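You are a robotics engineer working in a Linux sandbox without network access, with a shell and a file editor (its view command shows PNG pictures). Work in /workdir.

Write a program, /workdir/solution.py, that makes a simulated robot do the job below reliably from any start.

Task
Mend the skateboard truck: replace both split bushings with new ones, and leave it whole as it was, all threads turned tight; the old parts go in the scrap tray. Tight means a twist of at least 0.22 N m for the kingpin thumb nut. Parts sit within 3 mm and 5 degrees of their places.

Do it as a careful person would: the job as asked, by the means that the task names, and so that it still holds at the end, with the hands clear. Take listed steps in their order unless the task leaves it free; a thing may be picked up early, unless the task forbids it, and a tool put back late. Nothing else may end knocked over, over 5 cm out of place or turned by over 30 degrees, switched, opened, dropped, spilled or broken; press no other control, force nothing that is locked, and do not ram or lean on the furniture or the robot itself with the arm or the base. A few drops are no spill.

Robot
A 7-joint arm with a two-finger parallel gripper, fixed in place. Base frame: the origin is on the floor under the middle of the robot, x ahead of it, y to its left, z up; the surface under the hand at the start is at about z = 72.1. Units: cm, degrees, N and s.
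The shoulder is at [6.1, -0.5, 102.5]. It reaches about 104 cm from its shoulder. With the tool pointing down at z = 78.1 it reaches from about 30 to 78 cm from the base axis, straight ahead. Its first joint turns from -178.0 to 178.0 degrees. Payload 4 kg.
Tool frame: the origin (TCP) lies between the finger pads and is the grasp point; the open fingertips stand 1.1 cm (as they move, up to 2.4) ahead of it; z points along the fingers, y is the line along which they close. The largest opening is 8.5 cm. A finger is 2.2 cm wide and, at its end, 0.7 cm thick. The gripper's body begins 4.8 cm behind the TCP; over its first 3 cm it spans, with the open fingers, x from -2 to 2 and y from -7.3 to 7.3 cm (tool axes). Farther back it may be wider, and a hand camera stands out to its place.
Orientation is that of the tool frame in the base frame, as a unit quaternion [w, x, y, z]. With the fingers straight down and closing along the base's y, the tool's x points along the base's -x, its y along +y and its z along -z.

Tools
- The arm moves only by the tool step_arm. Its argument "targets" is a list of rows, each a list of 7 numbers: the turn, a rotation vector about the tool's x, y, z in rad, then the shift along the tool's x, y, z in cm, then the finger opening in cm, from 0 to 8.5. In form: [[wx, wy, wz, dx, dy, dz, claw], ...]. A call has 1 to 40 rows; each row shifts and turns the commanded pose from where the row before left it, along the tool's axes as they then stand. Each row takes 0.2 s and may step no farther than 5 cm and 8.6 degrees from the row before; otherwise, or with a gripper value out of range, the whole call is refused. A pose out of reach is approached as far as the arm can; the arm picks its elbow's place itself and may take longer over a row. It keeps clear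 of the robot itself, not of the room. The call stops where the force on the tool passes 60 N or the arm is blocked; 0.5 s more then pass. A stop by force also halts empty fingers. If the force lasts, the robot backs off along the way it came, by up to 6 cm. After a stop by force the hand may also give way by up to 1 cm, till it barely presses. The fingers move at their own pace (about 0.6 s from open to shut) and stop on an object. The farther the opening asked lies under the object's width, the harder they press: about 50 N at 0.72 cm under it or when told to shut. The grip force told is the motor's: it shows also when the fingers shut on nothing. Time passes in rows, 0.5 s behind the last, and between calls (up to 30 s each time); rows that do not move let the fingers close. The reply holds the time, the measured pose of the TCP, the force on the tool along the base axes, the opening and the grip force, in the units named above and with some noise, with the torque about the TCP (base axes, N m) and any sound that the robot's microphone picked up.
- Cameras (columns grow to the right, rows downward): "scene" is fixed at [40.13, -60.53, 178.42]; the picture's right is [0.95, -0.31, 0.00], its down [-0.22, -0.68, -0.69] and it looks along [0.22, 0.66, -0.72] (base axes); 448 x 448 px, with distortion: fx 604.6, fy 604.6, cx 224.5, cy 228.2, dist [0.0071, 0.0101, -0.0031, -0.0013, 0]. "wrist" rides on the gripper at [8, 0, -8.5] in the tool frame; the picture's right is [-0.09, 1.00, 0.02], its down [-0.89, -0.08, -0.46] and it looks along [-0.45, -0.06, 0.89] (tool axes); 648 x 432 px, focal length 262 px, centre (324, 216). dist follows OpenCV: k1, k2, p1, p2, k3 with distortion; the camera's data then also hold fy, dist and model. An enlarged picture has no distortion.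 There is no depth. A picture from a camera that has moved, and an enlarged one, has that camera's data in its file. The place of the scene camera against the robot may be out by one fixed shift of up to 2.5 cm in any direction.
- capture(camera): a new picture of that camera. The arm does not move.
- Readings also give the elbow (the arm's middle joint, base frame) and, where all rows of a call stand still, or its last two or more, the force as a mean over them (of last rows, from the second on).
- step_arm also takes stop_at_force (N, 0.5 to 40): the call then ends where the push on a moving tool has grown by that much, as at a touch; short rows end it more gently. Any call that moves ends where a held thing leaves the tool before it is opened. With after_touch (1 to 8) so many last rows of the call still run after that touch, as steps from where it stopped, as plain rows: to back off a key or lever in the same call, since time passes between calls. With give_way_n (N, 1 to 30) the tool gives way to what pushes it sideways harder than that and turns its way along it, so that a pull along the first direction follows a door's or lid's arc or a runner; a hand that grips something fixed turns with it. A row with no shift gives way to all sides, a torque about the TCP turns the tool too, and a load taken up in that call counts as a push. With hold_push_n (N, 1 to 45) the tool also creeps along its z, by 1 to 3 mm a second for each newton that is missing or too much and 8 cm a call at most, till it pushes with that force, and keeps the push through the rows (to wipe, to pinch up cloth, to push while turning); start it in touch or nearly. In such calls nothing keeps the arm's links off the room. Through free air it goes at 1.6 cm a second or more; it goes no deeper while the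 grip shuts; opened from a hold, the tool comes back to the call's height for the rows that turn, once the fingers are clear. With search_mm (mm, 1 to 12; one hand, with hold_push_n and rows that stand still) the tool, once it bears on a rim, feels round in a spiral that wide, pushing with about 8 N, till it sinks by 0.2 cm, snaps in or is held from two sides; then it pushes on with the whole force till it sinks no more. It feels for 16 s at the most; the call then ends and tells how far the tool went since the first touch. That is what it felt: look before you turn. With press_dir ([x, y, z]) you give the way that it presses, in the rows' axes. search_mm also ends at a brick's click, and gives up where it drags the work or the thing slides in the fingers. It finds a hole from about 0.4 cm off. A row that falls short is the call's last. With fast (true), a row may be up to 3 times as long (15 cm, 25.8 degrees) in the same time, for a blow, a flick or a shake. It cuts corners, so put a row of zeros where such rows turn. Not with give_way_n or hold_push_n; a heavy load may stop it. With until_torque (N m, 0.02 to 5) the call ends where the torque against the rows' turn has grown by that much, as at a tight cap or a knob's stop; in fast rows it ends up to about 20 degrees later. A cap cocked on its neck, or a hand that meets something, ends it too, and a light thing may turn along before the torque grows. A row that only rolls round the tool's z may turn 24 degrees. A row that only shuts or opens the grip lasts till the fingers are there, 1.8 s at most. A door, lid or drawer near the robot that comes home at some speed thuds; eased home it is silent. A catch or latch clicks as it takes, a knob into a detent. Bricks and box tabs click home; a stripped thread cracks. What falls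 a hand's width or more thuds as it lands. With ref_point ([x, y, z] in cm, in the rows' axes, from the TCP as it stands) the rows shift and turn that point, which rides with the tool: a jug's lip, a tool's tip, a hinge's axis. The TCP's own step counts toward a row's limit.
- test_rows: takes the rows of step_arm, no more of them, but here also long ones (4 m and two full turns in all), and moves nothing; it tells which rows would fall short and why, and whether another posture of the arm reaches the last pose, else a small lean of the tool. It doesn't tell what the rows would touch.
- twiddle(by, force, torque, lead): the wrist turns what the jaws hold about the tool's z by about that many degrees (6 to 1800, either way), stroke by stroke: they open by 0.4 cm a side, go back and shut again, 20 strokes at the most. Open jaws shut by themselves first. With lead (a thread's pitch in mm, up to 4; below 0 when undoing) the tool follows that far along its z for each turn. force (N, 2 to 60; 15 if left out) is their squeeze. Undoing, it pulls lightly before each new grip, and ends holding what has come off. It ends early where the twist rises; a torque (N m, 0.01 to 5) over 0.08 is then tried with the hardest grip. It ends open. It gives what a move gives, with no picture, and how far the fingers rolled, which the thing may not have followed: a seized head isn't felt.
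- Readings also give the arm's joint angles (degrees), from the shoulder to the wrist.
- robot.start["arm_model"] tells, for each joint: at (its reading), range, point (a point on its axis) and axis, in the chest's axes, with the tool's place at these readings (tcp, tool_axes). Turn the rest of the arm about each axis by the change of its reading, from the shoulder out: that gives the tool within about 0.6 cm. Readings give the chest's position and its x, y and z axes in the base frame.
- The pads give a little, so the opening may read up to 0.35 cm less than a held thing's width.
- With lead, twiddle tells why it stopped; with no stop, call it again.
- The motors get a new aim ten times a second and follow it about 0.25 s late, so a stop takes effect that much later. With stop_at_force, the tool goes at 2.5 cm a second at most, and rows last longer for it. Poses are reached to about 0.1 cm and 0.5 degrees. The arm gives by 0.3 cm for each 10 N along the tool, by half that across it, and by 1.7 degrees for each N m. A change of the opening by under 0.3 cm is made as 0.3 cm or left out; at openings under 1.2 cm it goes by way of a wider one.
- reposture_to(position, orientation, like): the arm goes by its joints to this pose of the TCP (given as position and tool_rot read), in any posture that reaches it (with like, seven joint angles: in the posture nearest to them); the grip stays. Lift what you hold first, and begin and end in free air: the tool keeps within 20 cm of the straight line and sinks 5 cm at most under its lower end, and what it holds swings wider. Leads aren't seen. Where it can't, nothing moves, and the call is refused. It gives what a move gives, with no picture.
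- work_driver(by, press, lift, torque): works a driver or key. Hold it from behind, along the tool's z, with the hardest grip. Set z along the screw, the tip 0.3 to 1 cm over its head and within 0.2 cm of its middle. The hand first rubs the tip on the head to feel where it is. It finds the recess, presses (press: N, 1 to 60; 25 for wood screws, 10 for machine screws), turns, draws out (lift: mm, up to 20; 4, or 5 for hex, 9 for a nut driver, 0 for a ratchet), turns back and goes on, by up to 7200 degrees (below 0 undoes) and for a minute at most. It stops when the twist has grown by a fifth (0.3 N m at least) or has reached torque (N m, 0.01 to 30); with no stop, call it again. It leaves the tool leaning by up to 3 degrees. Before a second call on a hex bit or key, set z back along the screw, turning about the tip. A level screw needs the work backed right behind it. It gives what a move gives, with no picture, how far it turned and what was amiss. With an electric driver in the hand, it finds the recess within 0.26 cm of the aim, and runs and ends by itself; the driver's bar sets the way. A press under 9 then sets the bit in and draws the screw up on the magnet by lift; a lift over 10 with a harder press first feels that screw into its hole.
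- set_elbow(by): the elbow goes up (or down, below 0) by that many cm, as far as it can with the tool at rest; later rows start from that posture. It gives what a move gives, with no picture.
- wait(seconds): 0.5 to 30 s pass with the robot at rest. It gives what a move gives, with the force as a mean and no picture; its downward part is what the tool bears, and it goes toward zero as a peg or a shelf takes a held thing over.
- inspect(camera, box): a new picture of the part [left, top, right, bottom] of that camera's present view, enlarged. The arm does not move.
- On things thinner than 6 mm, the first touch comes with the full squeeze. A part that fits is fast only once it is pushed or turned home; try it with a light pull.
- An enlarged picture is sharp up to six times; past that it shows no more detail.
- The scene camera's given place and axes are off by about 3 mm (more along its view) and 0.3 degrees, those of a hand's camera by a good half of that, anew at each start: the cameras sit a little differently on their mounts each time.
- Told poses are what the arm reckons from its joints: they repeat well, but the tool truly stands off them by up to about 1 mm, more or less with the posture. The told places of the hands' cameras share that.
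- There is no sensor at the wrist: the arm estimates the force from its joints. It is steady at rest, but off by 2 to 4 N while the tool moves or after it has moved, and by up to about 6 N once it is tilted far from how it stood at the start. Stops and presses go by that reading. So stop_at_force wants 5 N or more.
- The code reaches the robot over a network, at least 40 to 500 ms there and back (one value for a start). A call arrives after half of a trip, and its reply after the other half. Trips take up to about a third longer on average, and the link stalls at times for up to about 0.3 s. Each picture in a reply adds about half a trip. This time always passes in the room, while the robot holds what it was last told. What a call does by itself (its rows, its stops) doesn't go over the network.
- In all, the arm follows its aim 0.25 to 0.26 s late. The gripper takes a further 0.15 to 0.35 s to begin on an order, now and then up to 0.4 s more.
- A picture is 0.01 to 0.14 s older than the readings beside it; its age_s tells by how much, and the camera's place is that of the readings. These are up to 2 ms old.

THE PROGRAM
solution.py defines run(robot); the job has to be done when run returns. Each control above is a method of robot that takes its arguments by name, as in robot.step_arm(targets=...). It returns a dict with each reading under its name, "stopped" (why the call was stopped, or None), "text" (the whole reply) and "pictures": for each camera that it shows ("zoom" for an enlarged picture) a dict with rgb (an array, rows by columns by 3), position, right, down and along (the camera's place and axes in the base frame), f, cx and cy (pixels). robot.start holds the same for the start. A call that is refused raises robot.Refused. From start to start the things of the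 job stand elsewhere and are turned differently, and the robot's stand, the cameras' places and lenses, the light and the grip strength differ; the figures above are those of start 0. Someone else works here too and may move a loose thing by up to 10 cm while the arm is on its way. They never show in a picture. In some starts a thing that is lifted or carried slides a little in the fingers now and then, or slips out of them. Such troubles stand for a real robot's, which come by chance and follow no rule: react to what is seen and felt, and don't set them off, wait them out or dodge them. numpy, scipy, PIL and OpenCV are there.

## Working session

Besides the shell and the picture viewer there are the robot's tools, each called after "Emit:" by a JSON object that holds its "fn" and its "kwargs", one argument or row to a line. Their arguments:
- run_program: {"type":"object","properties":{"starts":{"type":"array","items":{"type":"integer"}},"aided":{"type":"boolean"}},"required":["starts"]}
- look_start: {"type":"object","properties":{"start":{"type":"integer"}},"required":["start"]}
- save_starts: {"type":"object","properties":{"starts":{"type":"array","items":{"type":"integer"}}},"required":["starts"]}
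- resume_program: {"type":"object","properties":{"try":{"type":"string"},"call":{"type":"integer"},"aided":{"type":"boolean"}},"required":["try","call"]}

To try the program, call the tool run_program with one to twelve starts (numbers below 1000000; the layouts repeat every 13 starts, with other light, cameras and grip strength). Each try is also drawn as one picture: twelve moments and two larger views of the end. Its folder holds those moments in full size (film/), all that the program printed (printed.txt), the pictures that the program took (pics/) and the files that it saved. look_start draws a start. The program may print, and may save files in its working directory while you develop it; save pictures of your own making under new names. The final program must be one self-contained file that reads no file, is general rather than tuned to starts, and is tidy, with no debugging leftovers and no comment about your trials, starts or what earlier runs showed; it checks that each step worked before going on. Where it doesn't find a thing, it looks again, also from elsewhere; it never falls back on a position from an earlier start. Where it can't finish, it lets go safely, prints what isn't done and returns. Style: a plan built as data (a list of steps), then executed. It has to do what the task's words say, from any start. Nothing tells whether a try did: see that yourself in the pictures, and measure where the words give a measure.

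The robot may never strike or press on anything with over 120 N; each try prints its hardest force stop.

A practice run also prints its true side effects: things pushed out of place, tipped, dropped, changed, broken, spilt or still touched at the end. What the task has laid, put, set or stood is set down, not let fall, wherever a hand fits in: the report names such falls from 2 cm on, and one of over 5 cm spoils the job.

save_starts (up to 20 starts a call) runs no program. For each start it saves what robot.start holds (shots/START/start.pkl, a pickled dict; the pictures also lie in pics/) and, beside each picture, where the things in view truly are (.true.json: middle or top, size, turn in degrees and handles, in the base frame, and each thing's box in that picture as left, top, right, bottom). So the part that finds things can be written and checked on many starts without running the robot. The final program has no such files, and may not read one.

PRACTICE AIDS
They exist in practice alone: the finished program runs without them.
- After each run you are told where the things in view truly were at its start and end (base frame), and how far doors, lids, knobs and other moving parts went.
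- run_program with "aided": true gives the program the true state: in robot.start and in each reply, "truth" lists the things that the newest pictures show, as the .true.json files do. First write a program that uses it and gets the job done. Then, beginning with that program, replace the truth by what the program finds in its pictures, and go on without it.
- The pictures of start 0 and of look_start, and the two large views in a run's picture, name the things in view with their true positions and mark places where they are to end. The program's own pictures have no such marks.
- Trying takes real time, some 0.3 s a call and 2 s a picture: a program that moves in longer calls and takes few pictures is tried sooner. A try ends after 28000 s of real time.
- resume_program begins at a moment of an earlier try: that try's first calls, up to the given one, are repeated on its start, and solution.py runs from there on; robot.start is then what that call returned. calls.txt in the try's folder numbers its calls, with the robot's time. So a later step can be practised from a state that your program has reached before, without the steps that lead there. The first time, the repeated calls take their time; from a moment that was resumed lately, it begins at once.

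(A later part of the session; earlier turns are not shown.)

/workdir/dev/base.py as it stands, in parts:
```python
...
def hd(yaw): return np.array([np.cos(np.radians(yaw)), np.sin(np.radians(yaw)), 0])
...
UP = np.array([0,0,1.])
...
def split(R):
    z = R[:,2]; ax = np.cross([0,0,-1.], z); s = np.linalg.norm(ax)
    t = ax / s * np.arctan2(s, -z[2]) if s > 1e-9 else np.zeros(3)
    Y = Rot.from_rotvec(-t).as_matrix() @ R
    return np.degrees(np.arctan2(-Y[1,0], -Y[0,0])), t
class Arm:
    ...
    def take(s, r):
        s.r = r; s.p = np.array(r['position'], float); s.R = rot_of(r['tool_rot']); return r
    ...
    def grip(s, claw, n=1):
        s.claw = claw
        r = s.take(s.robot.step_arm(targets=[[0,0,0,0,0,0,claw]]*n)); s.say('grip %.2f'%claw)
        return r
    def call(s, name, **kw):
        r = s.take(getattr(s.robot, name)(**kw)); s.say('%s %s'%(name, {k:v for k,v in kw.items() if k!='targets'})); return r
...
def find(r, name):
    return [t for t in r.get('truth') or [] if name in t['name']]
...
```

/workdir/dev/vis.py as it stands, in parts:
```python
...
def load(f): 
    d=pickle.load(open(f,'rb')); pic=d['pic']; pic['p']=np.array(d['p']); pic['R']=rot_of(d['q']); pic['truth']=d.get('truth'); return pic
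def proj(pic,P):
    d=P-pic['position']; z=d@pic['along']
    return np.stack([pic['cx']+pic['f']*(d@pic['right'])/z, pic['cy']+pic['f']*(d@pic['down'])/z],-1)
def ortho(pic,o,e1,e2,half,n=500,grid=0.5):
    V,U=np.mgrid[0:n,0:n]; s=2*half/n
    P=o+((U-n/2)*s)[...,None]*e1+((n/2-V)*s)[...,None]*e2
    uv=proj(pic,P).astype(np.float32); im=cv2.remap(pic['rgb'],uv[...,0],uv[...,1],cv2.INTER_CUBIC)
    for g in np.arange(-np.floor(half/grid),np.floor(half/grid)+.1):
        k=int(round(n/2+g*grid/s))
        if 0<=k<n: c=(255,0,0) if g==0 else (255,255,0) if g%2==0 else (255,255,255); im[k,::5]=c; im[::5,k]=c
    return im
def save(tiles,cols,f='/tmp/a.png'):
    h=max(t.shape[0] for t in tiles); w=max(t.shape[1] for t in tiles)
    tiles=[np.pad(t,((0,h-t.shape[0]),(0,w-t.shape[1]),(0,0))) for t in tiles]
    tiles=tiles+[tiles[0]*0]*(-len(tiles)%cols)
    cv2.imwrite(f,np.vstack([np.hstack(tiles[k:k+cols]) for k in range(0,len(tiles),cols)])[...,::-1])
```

Emit:
{"fn": "resume_program", "kwargs": {
  "try": "007_start0",
  "call": 26,
  "aided": true
}}

```text
start 0: the program ran to its end; ended at 496 s after 33 calls; force stops 0; side effects: truck nut is still touched; picture: runs/012_start0/film.png
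truly, at the start (base frame, cm): barrel bushing middle [58.9, 24.2, 73.2], turned 16.0 degrees; wheeled truck hanger middle [73.2, 5.1, 82.7], turned -91.0 degrees; barrel bushing middle [57.0, 19.6, 73.2], turned -124.0 degrees; kingpin thumb nut middle [73.1, 2.9, 84.7], turned -91.0 degrees; split bushing middle [73.1, 2.9, 83.1], turned -91.0 degrees; scrap tray inside top [80.8, 26.8, 72.5], turned -75.0 degrees; spares tray middle [58.2, 20.1, 72.7], turned -93.0 degrees
truly, at the end (base frame, cm): barrel bushing middle [58.9, 24.2, 73.2], turned 16.0 degrees; wheeled truck hanger middle [73.2, 5.1, 82.7], turned -92.0 degrees; barrel bushing middle [57.0, 19.6, 73.2], turned -124.0 degrees; kingpin thumb nut middle [73.1, 2.9, 84.7], turned 74.0 degrees; split bushing middle [73.1, 2.9, 83.1], turned -92.0 degrees; scrap tray inside top [80.8, 26.8, 72.5], turned -75.0 degrees; spares tray middle [58.2, 20.1, 72.7], turned -93.0 degrees; scrap tray middle [80.8, 26.8, 73.6], turned -75.0 degrees; truck leaflet middle [101.9, 14.5, 85.4], turned -85.0 degrees
 85.8]}, {'name': 'barrel bushing', 'centre': [57.0, 19.6, 73.2], 'size': [2.4, 2.3, 1.4], 'yaw': -124.0, 'tilt': 0, 'foot_top_z': [72.5, 73.9]}, {'name': 'kingpin thumb nut', 'centre': [73.1, 2.9, 84.7], 'size': [3.2, 3.2, 1.9], 'yaw': 74.0, 'tilt': 0, 'foot_top_z': [83.8, 85.7]}, {'name': 'split bushing', 'centre': [73.1, 2.9, 83.1], 'size': [2.4, 2.3, 1.4], 'yaw': -92.0, 'tilt': 0, 'foot_top_z': [82.4, 83.8]}, {'name': 'scrap tray inside', 'top': [80.8, 26.8, 72.5], 'size': [12.8, 9.8], 'yaw': -75.0}, {'name': 'spares tray', 'centre': [58.2, 20.1, 72.7], 'size': [15.0, 10.0, 1.2], 'yaw': -93.0, 'tilt': 0, 'foot_top_z': [72.1, 73.3]}, {'name': 'scrap tray', 'centre': [80.8, 26.8, 73.6], 'size':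 [14.0, 11.0, 3.0], 'yaw': -75.0, 'tilt': 0, 'foot_top_z': [72.1, 75.1]}, {'name': 'truck leaflet', 'centre': [101.9, 14.5, 85.4], 'size': [42.0, 19.3, 26.5], 'yaw': -85.0, 'tilt': 0, 'foot_top_z': [72.1, 98.7]}], 'pictures': {}}
{'stopped': None, 'text': 'would fall short: row 1 (row 1: joint 4 at its end (1 is at the shoulder); short by 36.3 cm and 0.0 degrees; no clear posture reaches the last pose from here)', 'would fall short': 'row 1 (row 1: joint 4 at its end (1 is at the shoulder); short by 36.3 cm and 0.0 degrees; no clear posture reaches the last pose from here)', 'truth': [{'name': 'barrel bushing', 'centre': [58.9, 24.2, 73.2], 'size': [2.4, 2.3, 1.4], 'yaw': 16.0, 'tilt': 0, 'foot_top_z': [72.5, 73.9]}, {'name': 'wheeled truck hanger', 'centre': [73.2, 5.1, 82.7], 'size': [7.8, 20.8, 6.2], 'yaw': -92.0, 'tilt': 0, 'foot_top_z': [79.6, 85.8]}, {'name': 'barrel bushing', 'centre': [57.0, 19.6, 73.2], 'size': [2.4, 2.3, 1.4], 'yaw': -124.0, 'tilt': 0, 'foot_top_z': [72.5, 73.9]}, {'name': 'kingpin thumb nut', 'centre': [73.1, 2.9, 84.7], 'size': [3.2, 3.2, 1.9], 'yaw': 74.0, 'tilt': 0, 'foot_top_z': [83.8, 85.7]}, {'name': 'split bushing', 'centre': [73.1, 2.9, 83.1], 'size': [2.4, 2.3, 1.4], 'yaw': -92.0, 'tilt': 0, 'foot_top_z': [82.4, 83.8]}, {'name': 'scrap tray inside', 'top': [80.8, 26.8, 72.5], 'size': [12.8, 9.8], 'yaw': -75.0}, {'name': 'spares tray', 'centre': [58.2, 20.1, 72.7], 'size': [15.0, 10.0, 1.2], 'yaw': -93.0, 'tilt': 0, 'foot_top_z': [72.1, 73.3]}, {'name': 'scrap tray', 'centre': [80.8, 26.8, 73.6], 'size': [14.0, 11.0, 3.0], 'yaw': -75.0, 'tilt': 0, 'foot_top_z': [72.1, 75.1]}, {'name': 'truck leaflet', 'centre': [101.9, 14.5, 85.4], 'size': [42.0, 19.3, 26.5], 'yaw': -85.0, 'tilt': 0, 'foot_top_z': [72.1, 98.7]}], 'pictures': {}}
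```

```bash
cd /workdir/runs/012_start0; head -48 printed.txt | grep -v "^\(time\|position\|tool_rot\|ft_force\|finger_\|joint\|elbow\|chest\)" | cut -c1-420
```

```text
go t 245.2 p [73.12  2.94 89.27] y-10.3 [-0.  -0.2] F [0.5, -1.3, 0.8] gap 3.19 50.3  
go t 253.1 p [73.16  2.91 89.28] y89.4 [-0.1  0.4] F [1.2, 0.9, 0.4] gap 3.19 49.8  
go t 254.5 p [73.15  2.91 89.18] y88.9 [ 0.2 -0.2] F [1.0, 1.4, -1.0] gap 3.19 49.8  
       nut [73.1, 2.9, 86.7] 86.0 0 [85.7, 87.6]
go t 259.2 p [73.16  2.86 88.17] y88.9 [ 0.2 -0.2] F [1.6, 0.9, -1.0] gap 3.19 49.3 stopped in row 16: the force on the tool changed by as much  
       nut [73.1, 2.9, 85.6] 86.0 0 [84.7, 86.6]
step_arm {'hold_push_n': 8} t 261.8 p [73.16  2.86 88.17] y88.9 [ 0.2 -0.2] F [-1.0, 0.9, 7.8] gap 3.19 49.5  
mean force: [-0.72, 0.84, 6.52]
wrist_torque: [-0.03, 0.67, 0.18]
       nut [73.1, 2.9, 85.6] 86.0 0 [84.7, 86.6]
twiddle {'by': 360, 'lead': 1.5, 'force': 20} t 295.1 p [73.17  2.9  88.01] y88.9 [0.1 0.1] F [-0.4, 0.6, 0.7] gap 4.75 0.1  ['fingers rolled: 360.0', 'strokes: 3']
       nut [73.1, 2.9, 85.5] 86.0 0 [84.5, 86.4]
twiddle {'by': 720, 'lead': 1.5, 'force': 20, 'torque': 0.35} t 356.9 p [73.17  2.88 87.76] y88.7 [-0.1  0.2] F [1.2, 1.3, -0.2] gap 4.75 0.0  ['fingers rolled: 720.0', 'strokes: 5']
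       nut [73.1, 2.9, 85.2] 86.0 0 [84.2, 86.1]
twiddle {'by': 720, 'lead': 1.5, 'force': 20, 'torque': 0.35} t 417.5 p [73.19  2.88 87.45] y88.9 [0.1 0.2] F [0.9, 0.7, 1.6] gap 4.75 0.0  ['fingers rolled: 720.0', 'strokes: 5']
       nut [73.1, 2.9, 84.9] 85.0 0 [83.9, 85.8]
twiddle {'by': 720, 'lead': 1.5, 'force': 20, 'torque': 0.35} t 458.9 p [73.16  2.9  87.32] y135.4 [0.3 0.6] F [-0.3, 0.6, 0.2] gap 4.75 0.0 the twist at the wrist rose to the torque asked for ['fingers rolled: 366.0', 'strokes: 4']
       nut [73.1, 2.9, 84.7] 72.0 0 [83.8, 85.7]
mean force: [-0.35, 0.56, 0.18]
wrist_torque: [0.24, 0.16, 0.12]
fingers rolled: 366.0
strokes: 4
stopped: the twist at the wrist rose to the torque asked for ['stopped', 'text', 'time', 'position', 'tool_rot', 'ft_force', 'mean force', 'wrist_torque', 'finger_gap', 'finger_force', 'joint angles', 'elbow', 'chest position', 'chest axes', 'fingers rolled', 'strokes', 'truth', 'pictures']
twiddle {'by': 90, 'lead': 1.5, 'force': 20, 'torque': 0.35} t 471.7 p [73.17  2.88 87.33] y134.1 [0.2 0.5] F [1.0, 1.4, 1.4] gap 4.75 0.0 the twist at the wrist rose to the torque asked for ['fingers rolled: 1.0', 'strokes: 2']
the twist at the wrist rose to the torque asked for
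       nut [73.1, 2.9, 84.7] 75.0 0 [83.8, 85.7]
grip 0.00 t 474.1 p [73.17  2.88 87.35] y134.1 [0.2 0.5] F [0.7, 1.0, 1.4] gap 3.19 49.4  
```

```bash
cd /workdir/runs/012_start0; grep -A16 "^grip 0.00 t 474" printed.txt | cut -c1-200
```

```text
grip 0.00 t 474.1 p [73.17  2.88 87.35] y134.1 [0.2 0.5] F [0.7, 1.0, 1.4] gap 3.19 49.4  
step_arm {'until_torque': 0.35} t 475.7 p [73.16  2.89 87.34] y133.3 [0.4 0.6] F [0.9, 1.8, 2.1] gap 3.19 50.2 stopped in row 3: the torque grew by the amount asked; the c 
[-0.35, 0.68, 0.05] stopped in row 3: the torque grew by the amount asked; the commanded pose is now the measured one
       nut [73.1, 2.9, 84.7] 75.0 0 [83.8, 85.7]
grip 4.00 t 477.5 p [73.17  2.89 87.35] y133.3 [0.4 0.6] F [1.1, 1.5, 1.2] gap 4.07 0.0  
grip 0.00 t 479.3 p [73.16  2.89 87.35] y133.3 [0.4 0.6] F [0.5, 1.3, 2.4] gap 3.19 49.8  
[-0.12, 0.45, 0.09]
step_arm {'until_torque': 0.35} t 485.4 p [73.16  2.9  87.35] y122.4 [0.4 0.4] F [1.1, 1.8, 1.1] gap 3.12 49.6  
[-0.24, 0.43, 0.21] None
       nut [73.1, 2.9, 84.7] 74.0 0 [83.8, 85.7]
grip 4.00 t 487.2 p [73.16  2.9  87.35] y122.2 [0.3 0.5] F [1.2, 2.0, 1.2] gap 3.99 0.1  
grip 0.00 t 488.8 p [73.16  2.9  87.36] y122.1 [0.4 0.4] F [0.6, 1.7, 1.2] gap 3.12 49.6  
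[-0.06, 0.19, 0.03]
step_arm {'until_torque': 0.35} t 491.4 p [73.16  2.9  87.36] y120.0 [0.4 0.4] F [1.2, 2.2, 1.0] gap 3.08 50.2 stopped in row 5: the torque grew by the amount asked; the c 
[-0.34, 0.69, 0.14] stopped in row 5: the torque grew by the amount asked; the commanded pose is now the measured one
       nut [73.1, 2.9, 84.7] 74.0 0 [83.8, 85.7]
grip 4.00 t 493.8 p [73.16  2.9  87.36] y120.0 [0.4 0.4] F [0.4, 1.6, 1.2] gap 3.99 0.1  
```

```bash
cd /workdir; grep twiddle runs/012_start0/calls.txt | tail -5; cat dev/base.py - > solution.py <<'E'

def run(robot):
    a = Arm(robot)
    def state(tag):
        t = find(robot.capture(camera='wrist'), 'nut')[0]
        print(tag, 'tool %.1f'%split(a.R)[0], 'nut', t['yaw'], 'Tz', a.r['wrist_torque'][2], 'gap', a.r['finger_gap'], 'Fz', a.r['ft_force'][2], a.r['stopped'])
    def roll(d):
        a.take(robot.step_arm(targets=[[0,0,float(np.radians(d)/2),0,0,0,0]]*2)); state('roll %d'%d)
    a.call('twiddle', by=330, lead=1.5, force=20); state('tw')
    a.grip(0,2); state('g')
    for i in range(18): roll(4)
    for i in range(14): roll(-3)
    a.grip(4.5); state('o')
    for T in (0.3, 0.3, 0.45):
        a.call('twiddle', by=180, lead=1.5, force=20, torque=T); state('tw')
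    a.grip(0,2); state('g')
    for i in range(10): roll(-2)
E
```

```text
35 295.1 s twiddle
37 356.9 s twiddle
39 417.5 s twiddle
41 458.9 s twiddle
43 471.7 s twiddle
```

Emit:
{"fn": "resume_program", "kwargs": {
  "try": "012_start0",
  "call": 39,
  "aided": true
}}

```text
start 0: the program ran to its end; ended at 574 s after 98 calls; force stops 0; side effects: truck nut is still touched; picture: runs/013_start0/film.png
truly, at the start (base frame, cm): barrel bushing middle [58.9, 24.2, 73.2], turned 16.0 degrees; wheeled truck hanger middle [73.2, 5.1, 82.7], turned -91.0 degrees; barrel bushing middle [57.0, 19.6, 73.2], turned -124.0 degrees; kingpin thumb nut middle [73.1, 2.9, 84.7], turned -91.0 degrees; split bushing middle [73.1, 2.9, 83.1], turned -91.0 degrees; scrap tray inside top [80.8, 26.8, 72.5], turned -75.0 degrees; spares tray middle [58.2, 20.1, 72.7], turned -93.0 degrees
truly, at the end (base frame, cm): barrel bushing middle [58.9, 24.2, 73.2], turned 16.0 degrees; wheeled truck hanger middle [73.2, 5.1, 82.7], turned -90.0 degrees; barrel bushing middle [57.0, 19.6, 73.2], turned -124.0 degrees; kingpin thumb nut middle [73.1, 2.9, 84.7], turned 71.0 degrees; split bushing middle [73.1, 2.9, 83.1], turned -88.0 degrees; spares tray middle [58.2, 20.1, 72.7], turned -93.0 degrees; scrap tray middle [80.8, 26.8, 73.6], turned -75.0 degrees; truck leaflet middle [101.9, 14.5, 85.4], turned -85.0 degrees
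3.19 Fz 0.8 None
roll -3 tool 57.8 nut 58.0 Tz -0.32 gap 3.19 Fz 0.8 None
roll -3 tool 60.9 nut 58.0 Tz -0.3 gap 3.19 Fz 0.8 None
roll -3 tool 64.2 nut 58.0 Tz -0.19 gap 3.19 Fz -0.1 None
roll -3 tool 67.2 nut 59.0 Tz -0.03 gap 3.15 Fz -0.9 None
roll -3 tool 70.3 nut 59.0 Tz -0.09 gap 3.12 Fz -0.6 None
roll -3 tool 72.7 nut 59.0 Tz -0.27 gap 3.12 Fz -0.4 None
roll -3 tool 75.5 nut 59.0 Tz -0.52 gap 3.12 Fz -0.4 None
roll -3 tool 78.6 nut 62.0 Tz -0.36 gap 3.12 Fz -0.3 None
roll -3 tool 81.8 nut 65.0 Tz -0.31 gap 3.12 Fz -0.5 None
roll -3 tool 85.0 nut 68.0 Tz -0.3 gap 3.12 Fz -0.5 None
roll -3 tool 88.0 nut 71.0 Tz -0.04 gap 3.12 Fz -0.3 None
grip 4.50 t 514.6 p [73.21  2.88 87.45] y88.5 [ 0.3 -2.1] F [1.1, 0.7, 0.0] gap 4.48 0.0  
o tool 88.5 nut 72.0 Tz 0.34 gap 4.48 Fz 0.0 None
twiddle {'by': 180, 'lead': 1.5, 'force': 20, 'torque': 0.3} t 527.5 p [73.12  2.87 87.43] y82.5 [ 0.  -1.8] F [-0.3, 3.1, -1.4] gap 4.67 0.1 the twist at the wrist rose to the torque asked for ['fingers rolled: 1.0', 'strokes: 2']
tw tool 82.5 nut 67.0 Tz 0.1 gap 4.67 Fz -1.4 the twist at the wrist rose to the torque asked for
twiddle {'by': 180, 'lead': 1.5, 'force': 20, 'torque': 0.3} t 540.8 p [73.13  2.89 87.45] y76.9 [ 0.2 -1.5] F [0.1, 1.1, 0.0] gap 4.67 0.0 the twist at the wrist rose to the torque asked for ['fingers rolled: 1.0', 'strokes: 2']
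tw tool 76.9 nut 61.0 Tz -0.07 gap 4.67 Fz 0.0 the twist at the wrist rose to the torque asked for
twiddle {'by': 180, 'lead': 1.5, 'force': 20, 'torque': 0.45} t 553.9 p [73.14  2.95 87.47] y68.7 [-0.1 -1.1] F [0.4, 0.5, -1.1] gap 4.6 0.0 the twist at the wrist rose to the torque asked for ['fingers rolled: 1.0', 'strokes: 2']
tw tool 68.7 nut 56.0 Tz 0.01 gap 4.6 Fz -1.1 the twist at the wrist rose to the torque asked for
grip 0.00 t 556.1 p [73.14  2.95 87.48] y68.8 [ 0.  -1.1] F [-0.8, 0.8, 0.2] gap 3.12 49.8  
g tool 68.8 nut 56.0 Tz 0.04 gap 3.12 Fz 0.2 None
roll -2 tool 70.0 nut 56.0 Tz -0.2 gap 3.08 Fz -0.8 None
roll -2 tool 71.8 nut 57.0 Tz -0.25 gap 3.08 Fz -0.7 None
roll -2 tool 73.6 nut 57.0 Tz -0.32 gap 3.12 Fz -0.1 None
roll -2 tool 75.8 nut 59.0 Tz -0.18 gap 3.12 Fz -0.9 None
roll -2 tool 77.9 nut 60.0 Tz -0.19 gap 3.12 Fz -0.9 None
roll -2 tool 80.0 nut 62.0 Tz -0.21 gap 3.12 Fz -0.2 None
roll -2 tool 82.3 nut 65.0 Tz -0.19 gap 3.12 Fz -0.3 None
roll -2 tool 84.2 nut 66.0 Tz -0.27 gap 3.12 Fz -0.2 None
roll -2 tool 86.1 nut 68.0 Tz -0.05 gap 3.12 Fz -0.2 None
roll -2 tool 88.4 nut 71.0 Tz 0.08 gap 3.12 Fz 1.6 None
```

```bash
cd /workdir/runs/013_start0; head -24 printed.txt | cut -c1-200
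```

```text
twiddle {'by': 330, 'lead': 1.5, 'force': 20} t 452.1 p [73.23  2.93 87.43] y118.5 [ 0.3 -2. ] F [0.8, 1.4, 0.3] gap 4.6 0.1  ['fingers rolled: 330.0', 'strokes: 3']
tw tool 118.5 nut 103.0 Tz 0.06 gap 4.6 Fz 0.3 None
grip 0.00 t 454.5 p [73.12  2.87 87.45] y118.5 [ 0.2 -1.9] F [-2.1, 0.6, 1.1] gap 3.08 49.6  
g tool 118.5 nut 103.0 Tz -0.01 gap 3.08 Fz 1.1 None
roll 4 tool 114.5 nut 99.0 Tz -0.02 gap 3.08 Fz 1.8 None
roll 4 tool 110.5 nut 95.0 Tz 0.09 gap 3.08 Fz 1.7 None
roll 4 tool 106.4 nut 91.0 Tz 0.16 gap 3.08 Fz 2.0 None
roll 4 tool 102.8 nut 88.0 Tz 0.18 gap 3.08 Fz 1.5 None
roll 4 tool 98.5 nut 83.0 Tz 0.27 gap 3.08 Fz 2.2 None
roll 4 tool 94.8 nut 80.0 Tz 0.29 gap 3.08 Fz 2.4 None
roll 4 tool 90.8 nut 76.0 Tz 0.34 gap 3.08 Fz 2.4 None
roll 4 tool 86.9 nut 72.0 Tz 0.34 gap 3.08 Fz 1.7 None
roll 4 tool 83.0 nut 68.0 Tz 0.32 gap 3.08 Fz 2.2 None
roll 4 tool 79.2 nut 65.0 Tz 0.52 gap 3.12 Fz 3.1 None
roll 4 tool 75.3 nut 62.0 Tz 0.75 gap 3.12 Fz 1.6 None
roll 4 tool 71.8 nut 59.0 Tz 0.82 gap 3.12 Fz 2.0 None
roll 4 tool 67.8 nut 57.0 Tz 0.81 gap 3.15 Fz 0.6 None
roll 4 tool 63.6 nut 57.0 Tz 0.7 gap 3.15 Fz 0.5 None
roll 4 tool 59.3 nut 56.0 Tz 0.65 gap 3.19 Fz 0.9 None
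roll 4 tool 55.3 nut 56.0 Tz 0.47 gap 3.19 Fz 1.2 None
roll 4 tool 50.9 nut 56.0 Tz 0.3 gap 3.19 Fz 1.1 None
roll 4 tool 46.7 nut 56.0 Tz 0.43 gap 3.15 Fz 1.6 None
roll -3 tool 48.4 nut 57.0 Tz -0.43 gap 3.15 Fz 1.9 None
roll -3 tool 51.4 nut 57.0 Tz -0.42 gap 3.19 Fz 0.4 None
```

```bash
cd /workdir; grep -il "crack\|sound" runs/*/printed.txt; python3 - <<'E'
import sys; sys.path.insert(0,'dev')
from vis import *
import json
ey=hd(88.7); ex=hd(-1.3); K=np.array([73.16,2.89,72.09])
def L(f):
    p=load(f); p['position']=p['position']+p['R']@np.array([0.07,0.025,0]); return p
def J(f):
    p={k:np.array(v) for k,v in json.load(open(f+'.json')).items()}; p['rgb']=cv2.imread(f+'.png')[...,::-1].copy(); return p
w=pickle.load(open('shots/0/start.pkl','rb'))['pictures']['wrist']
t=[ortho(L('data/008/hw1.pkl'),K+5.8*UP,ex,ey,22,550,2.5),
ortho(J('runs/003_start0/pics/006_wrist'),K+5.8*UP,ex,ey,22,550,2.5),
ortho(w,K+5.8*UP-35*ey,ex,ey,22,550,2.5),
ortho(w,K+13.6*UP-35*ey,ex,ey,22,550,2.5),
ortho(L('data/008/in_scrap.pkl'),np.array([80.8,26.9,75.1]),hd(-75),hd(15),8,550,.5),
ortho(w,np.array([58.2,20.1,73.3]),hd(-93),hd(-3),8,550,.5),
]
save(t,3)
import colorsys
for i in range(20):
    s=pickle.load(open(f'shots/{i}/start.pkl','rb')); p=s['pictures']['wrist']; o=''
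    for th in json.load(open(f'shots/{i}/pics/000_wrist.true.json'))['things']:
        c=np.array(th.get('centre',th.get('top'))); n=th['name']
        if 'barrel' in n: r,dz=.85,.7
        elif 'nut' in n: r,dz=1.15,.95
        elif 'inside' in n: r,dz=3,0
        elif 'spares' in n: r,dz=4,-.2
        else: continue
        P=c+dz*UP+r*np.array([hd(a) for a in range(0,360,20)]); uv=proj(p,P).astype(int).clip(0,[647,431])
        col=np.median(p['rgb'][uv[:,1],uv[:,0]],0); h,sa,v=colorsys.rgb_to_hsv(*col/255)
        o+=' %s %d %.2f %.2f |'%(n[:5],h*360,sa,v)
    print(i,o)
E
```

```text
0  barre 113 0.48 0.61 | barre 112 0.49 0.57 | kingp 34 0.25 0.16 | scrap 10 0.69 0.57 | spare 118 0.08 0.83 |
1  barre 106 0.46 0.52 | barre 105 0.46 0.50 | kingp 222 0.13 0.26 | scrap 9 0.75 0.68 | spare 46 0.20 0.84 |
2  barre 128 0.44 0.73 | barre 128 0.46 0.68 | kingp 217 0.85 0.25 | scrap 0 0.61 0.74 |
3  barre 104 0.43 0.56 | barre 106 0.43 0.56 | kingp 187 0.46 0.27 | scrap 10 0.67 0.52 | spare 47 0.14 0.74 |
4  barre 115 0.42 0.63 | barre 114 0.39 0.59 | kingp 23 0.38 0.34 | scrap 6 0.68 0.61 |
5  barre 122 0.30 0.50 | barre 125 0.31 0.46 | kingp 21 0.35 0.16 | scrap 5 0.62 0.54 | spare 2 0.07 0.72 |
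6  barre 129 0.41 0.75 | barre 130 0.40 0.68 | kingp 311 0.05 0.38 | scrap 6 0.70 0.80 |
7  barre 115 0.39 0.55 | barre 115 0.39 0.60 | kingp 255 0.21 0.32 | scrap 6 0.66 0.64 |
8  barre 100 0.20 0.69 | barre 112 0.44 0.68 | kingp 224 0.69 0.29 | scrap 13 0.42 0.19 |
9  barre 130 0.44 0.73 | barre 128 0.43 0.73 | kingp 216 0.63 0.50 | scrap 9 0.66 0.79 |
10  barre 124 0.41 0.62 | barre 123 0.45 0.61 | kingp 260 0.05 0.11 | scrap 350 0.68 0.60 | spare 300 0.00 0.73 |
11  barre 99 0.41 0.70 | barre 97 0.42 0.69 | kingp 206 0.44 0.33 | scrap 11 0.67 0.75 |
12  barre 107 0.47 0.74 | barre 106 0.45 0.72 | kingp 35 0.23 0.18 | scrap 36 0.25 0.20 |
13  barre 116 0.41 0.77 | barre 118 0.46 0.73 | kingp 29 0.33 0.17 | scrap 3 0.62 0.76 |
14  barre 108 0.48 0.53 | barre 110 0.49 0.55 | kingp 221 0.44 0.41 | scrap 35 0.44 0.17 | spare 68 0.10 0.73 |
15  barre 104 0.53 0.62 | barre 105 0.53 0.57 | kingp 218 0.31 0.48 | scrap 7 0.70 0.78 |
16  barre 120 0.32 0.58 | barre 117 0.37 0.60 | kingp 13 0.21 0.21 | scrap 6 0.65 0.56 |
17  barre 32 0.27 0.26 | barre 36 0.42 0.15 | kingp 208 0.46 0.78 | scrap 3 0.54 0.78 |
18  barre 108 0.50 0.55 | barre 108 0.51 0.57 | kingp 29 0.23 0.17 | scrap 357 0.71 0.77 |
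19  barre 118 0.42 0.55 | barre 118 0.45 0.54 | kingp 25 0.28 0.15 | scrap 7 0.55 0.56 | spare 86 0.04 0.76 |
```

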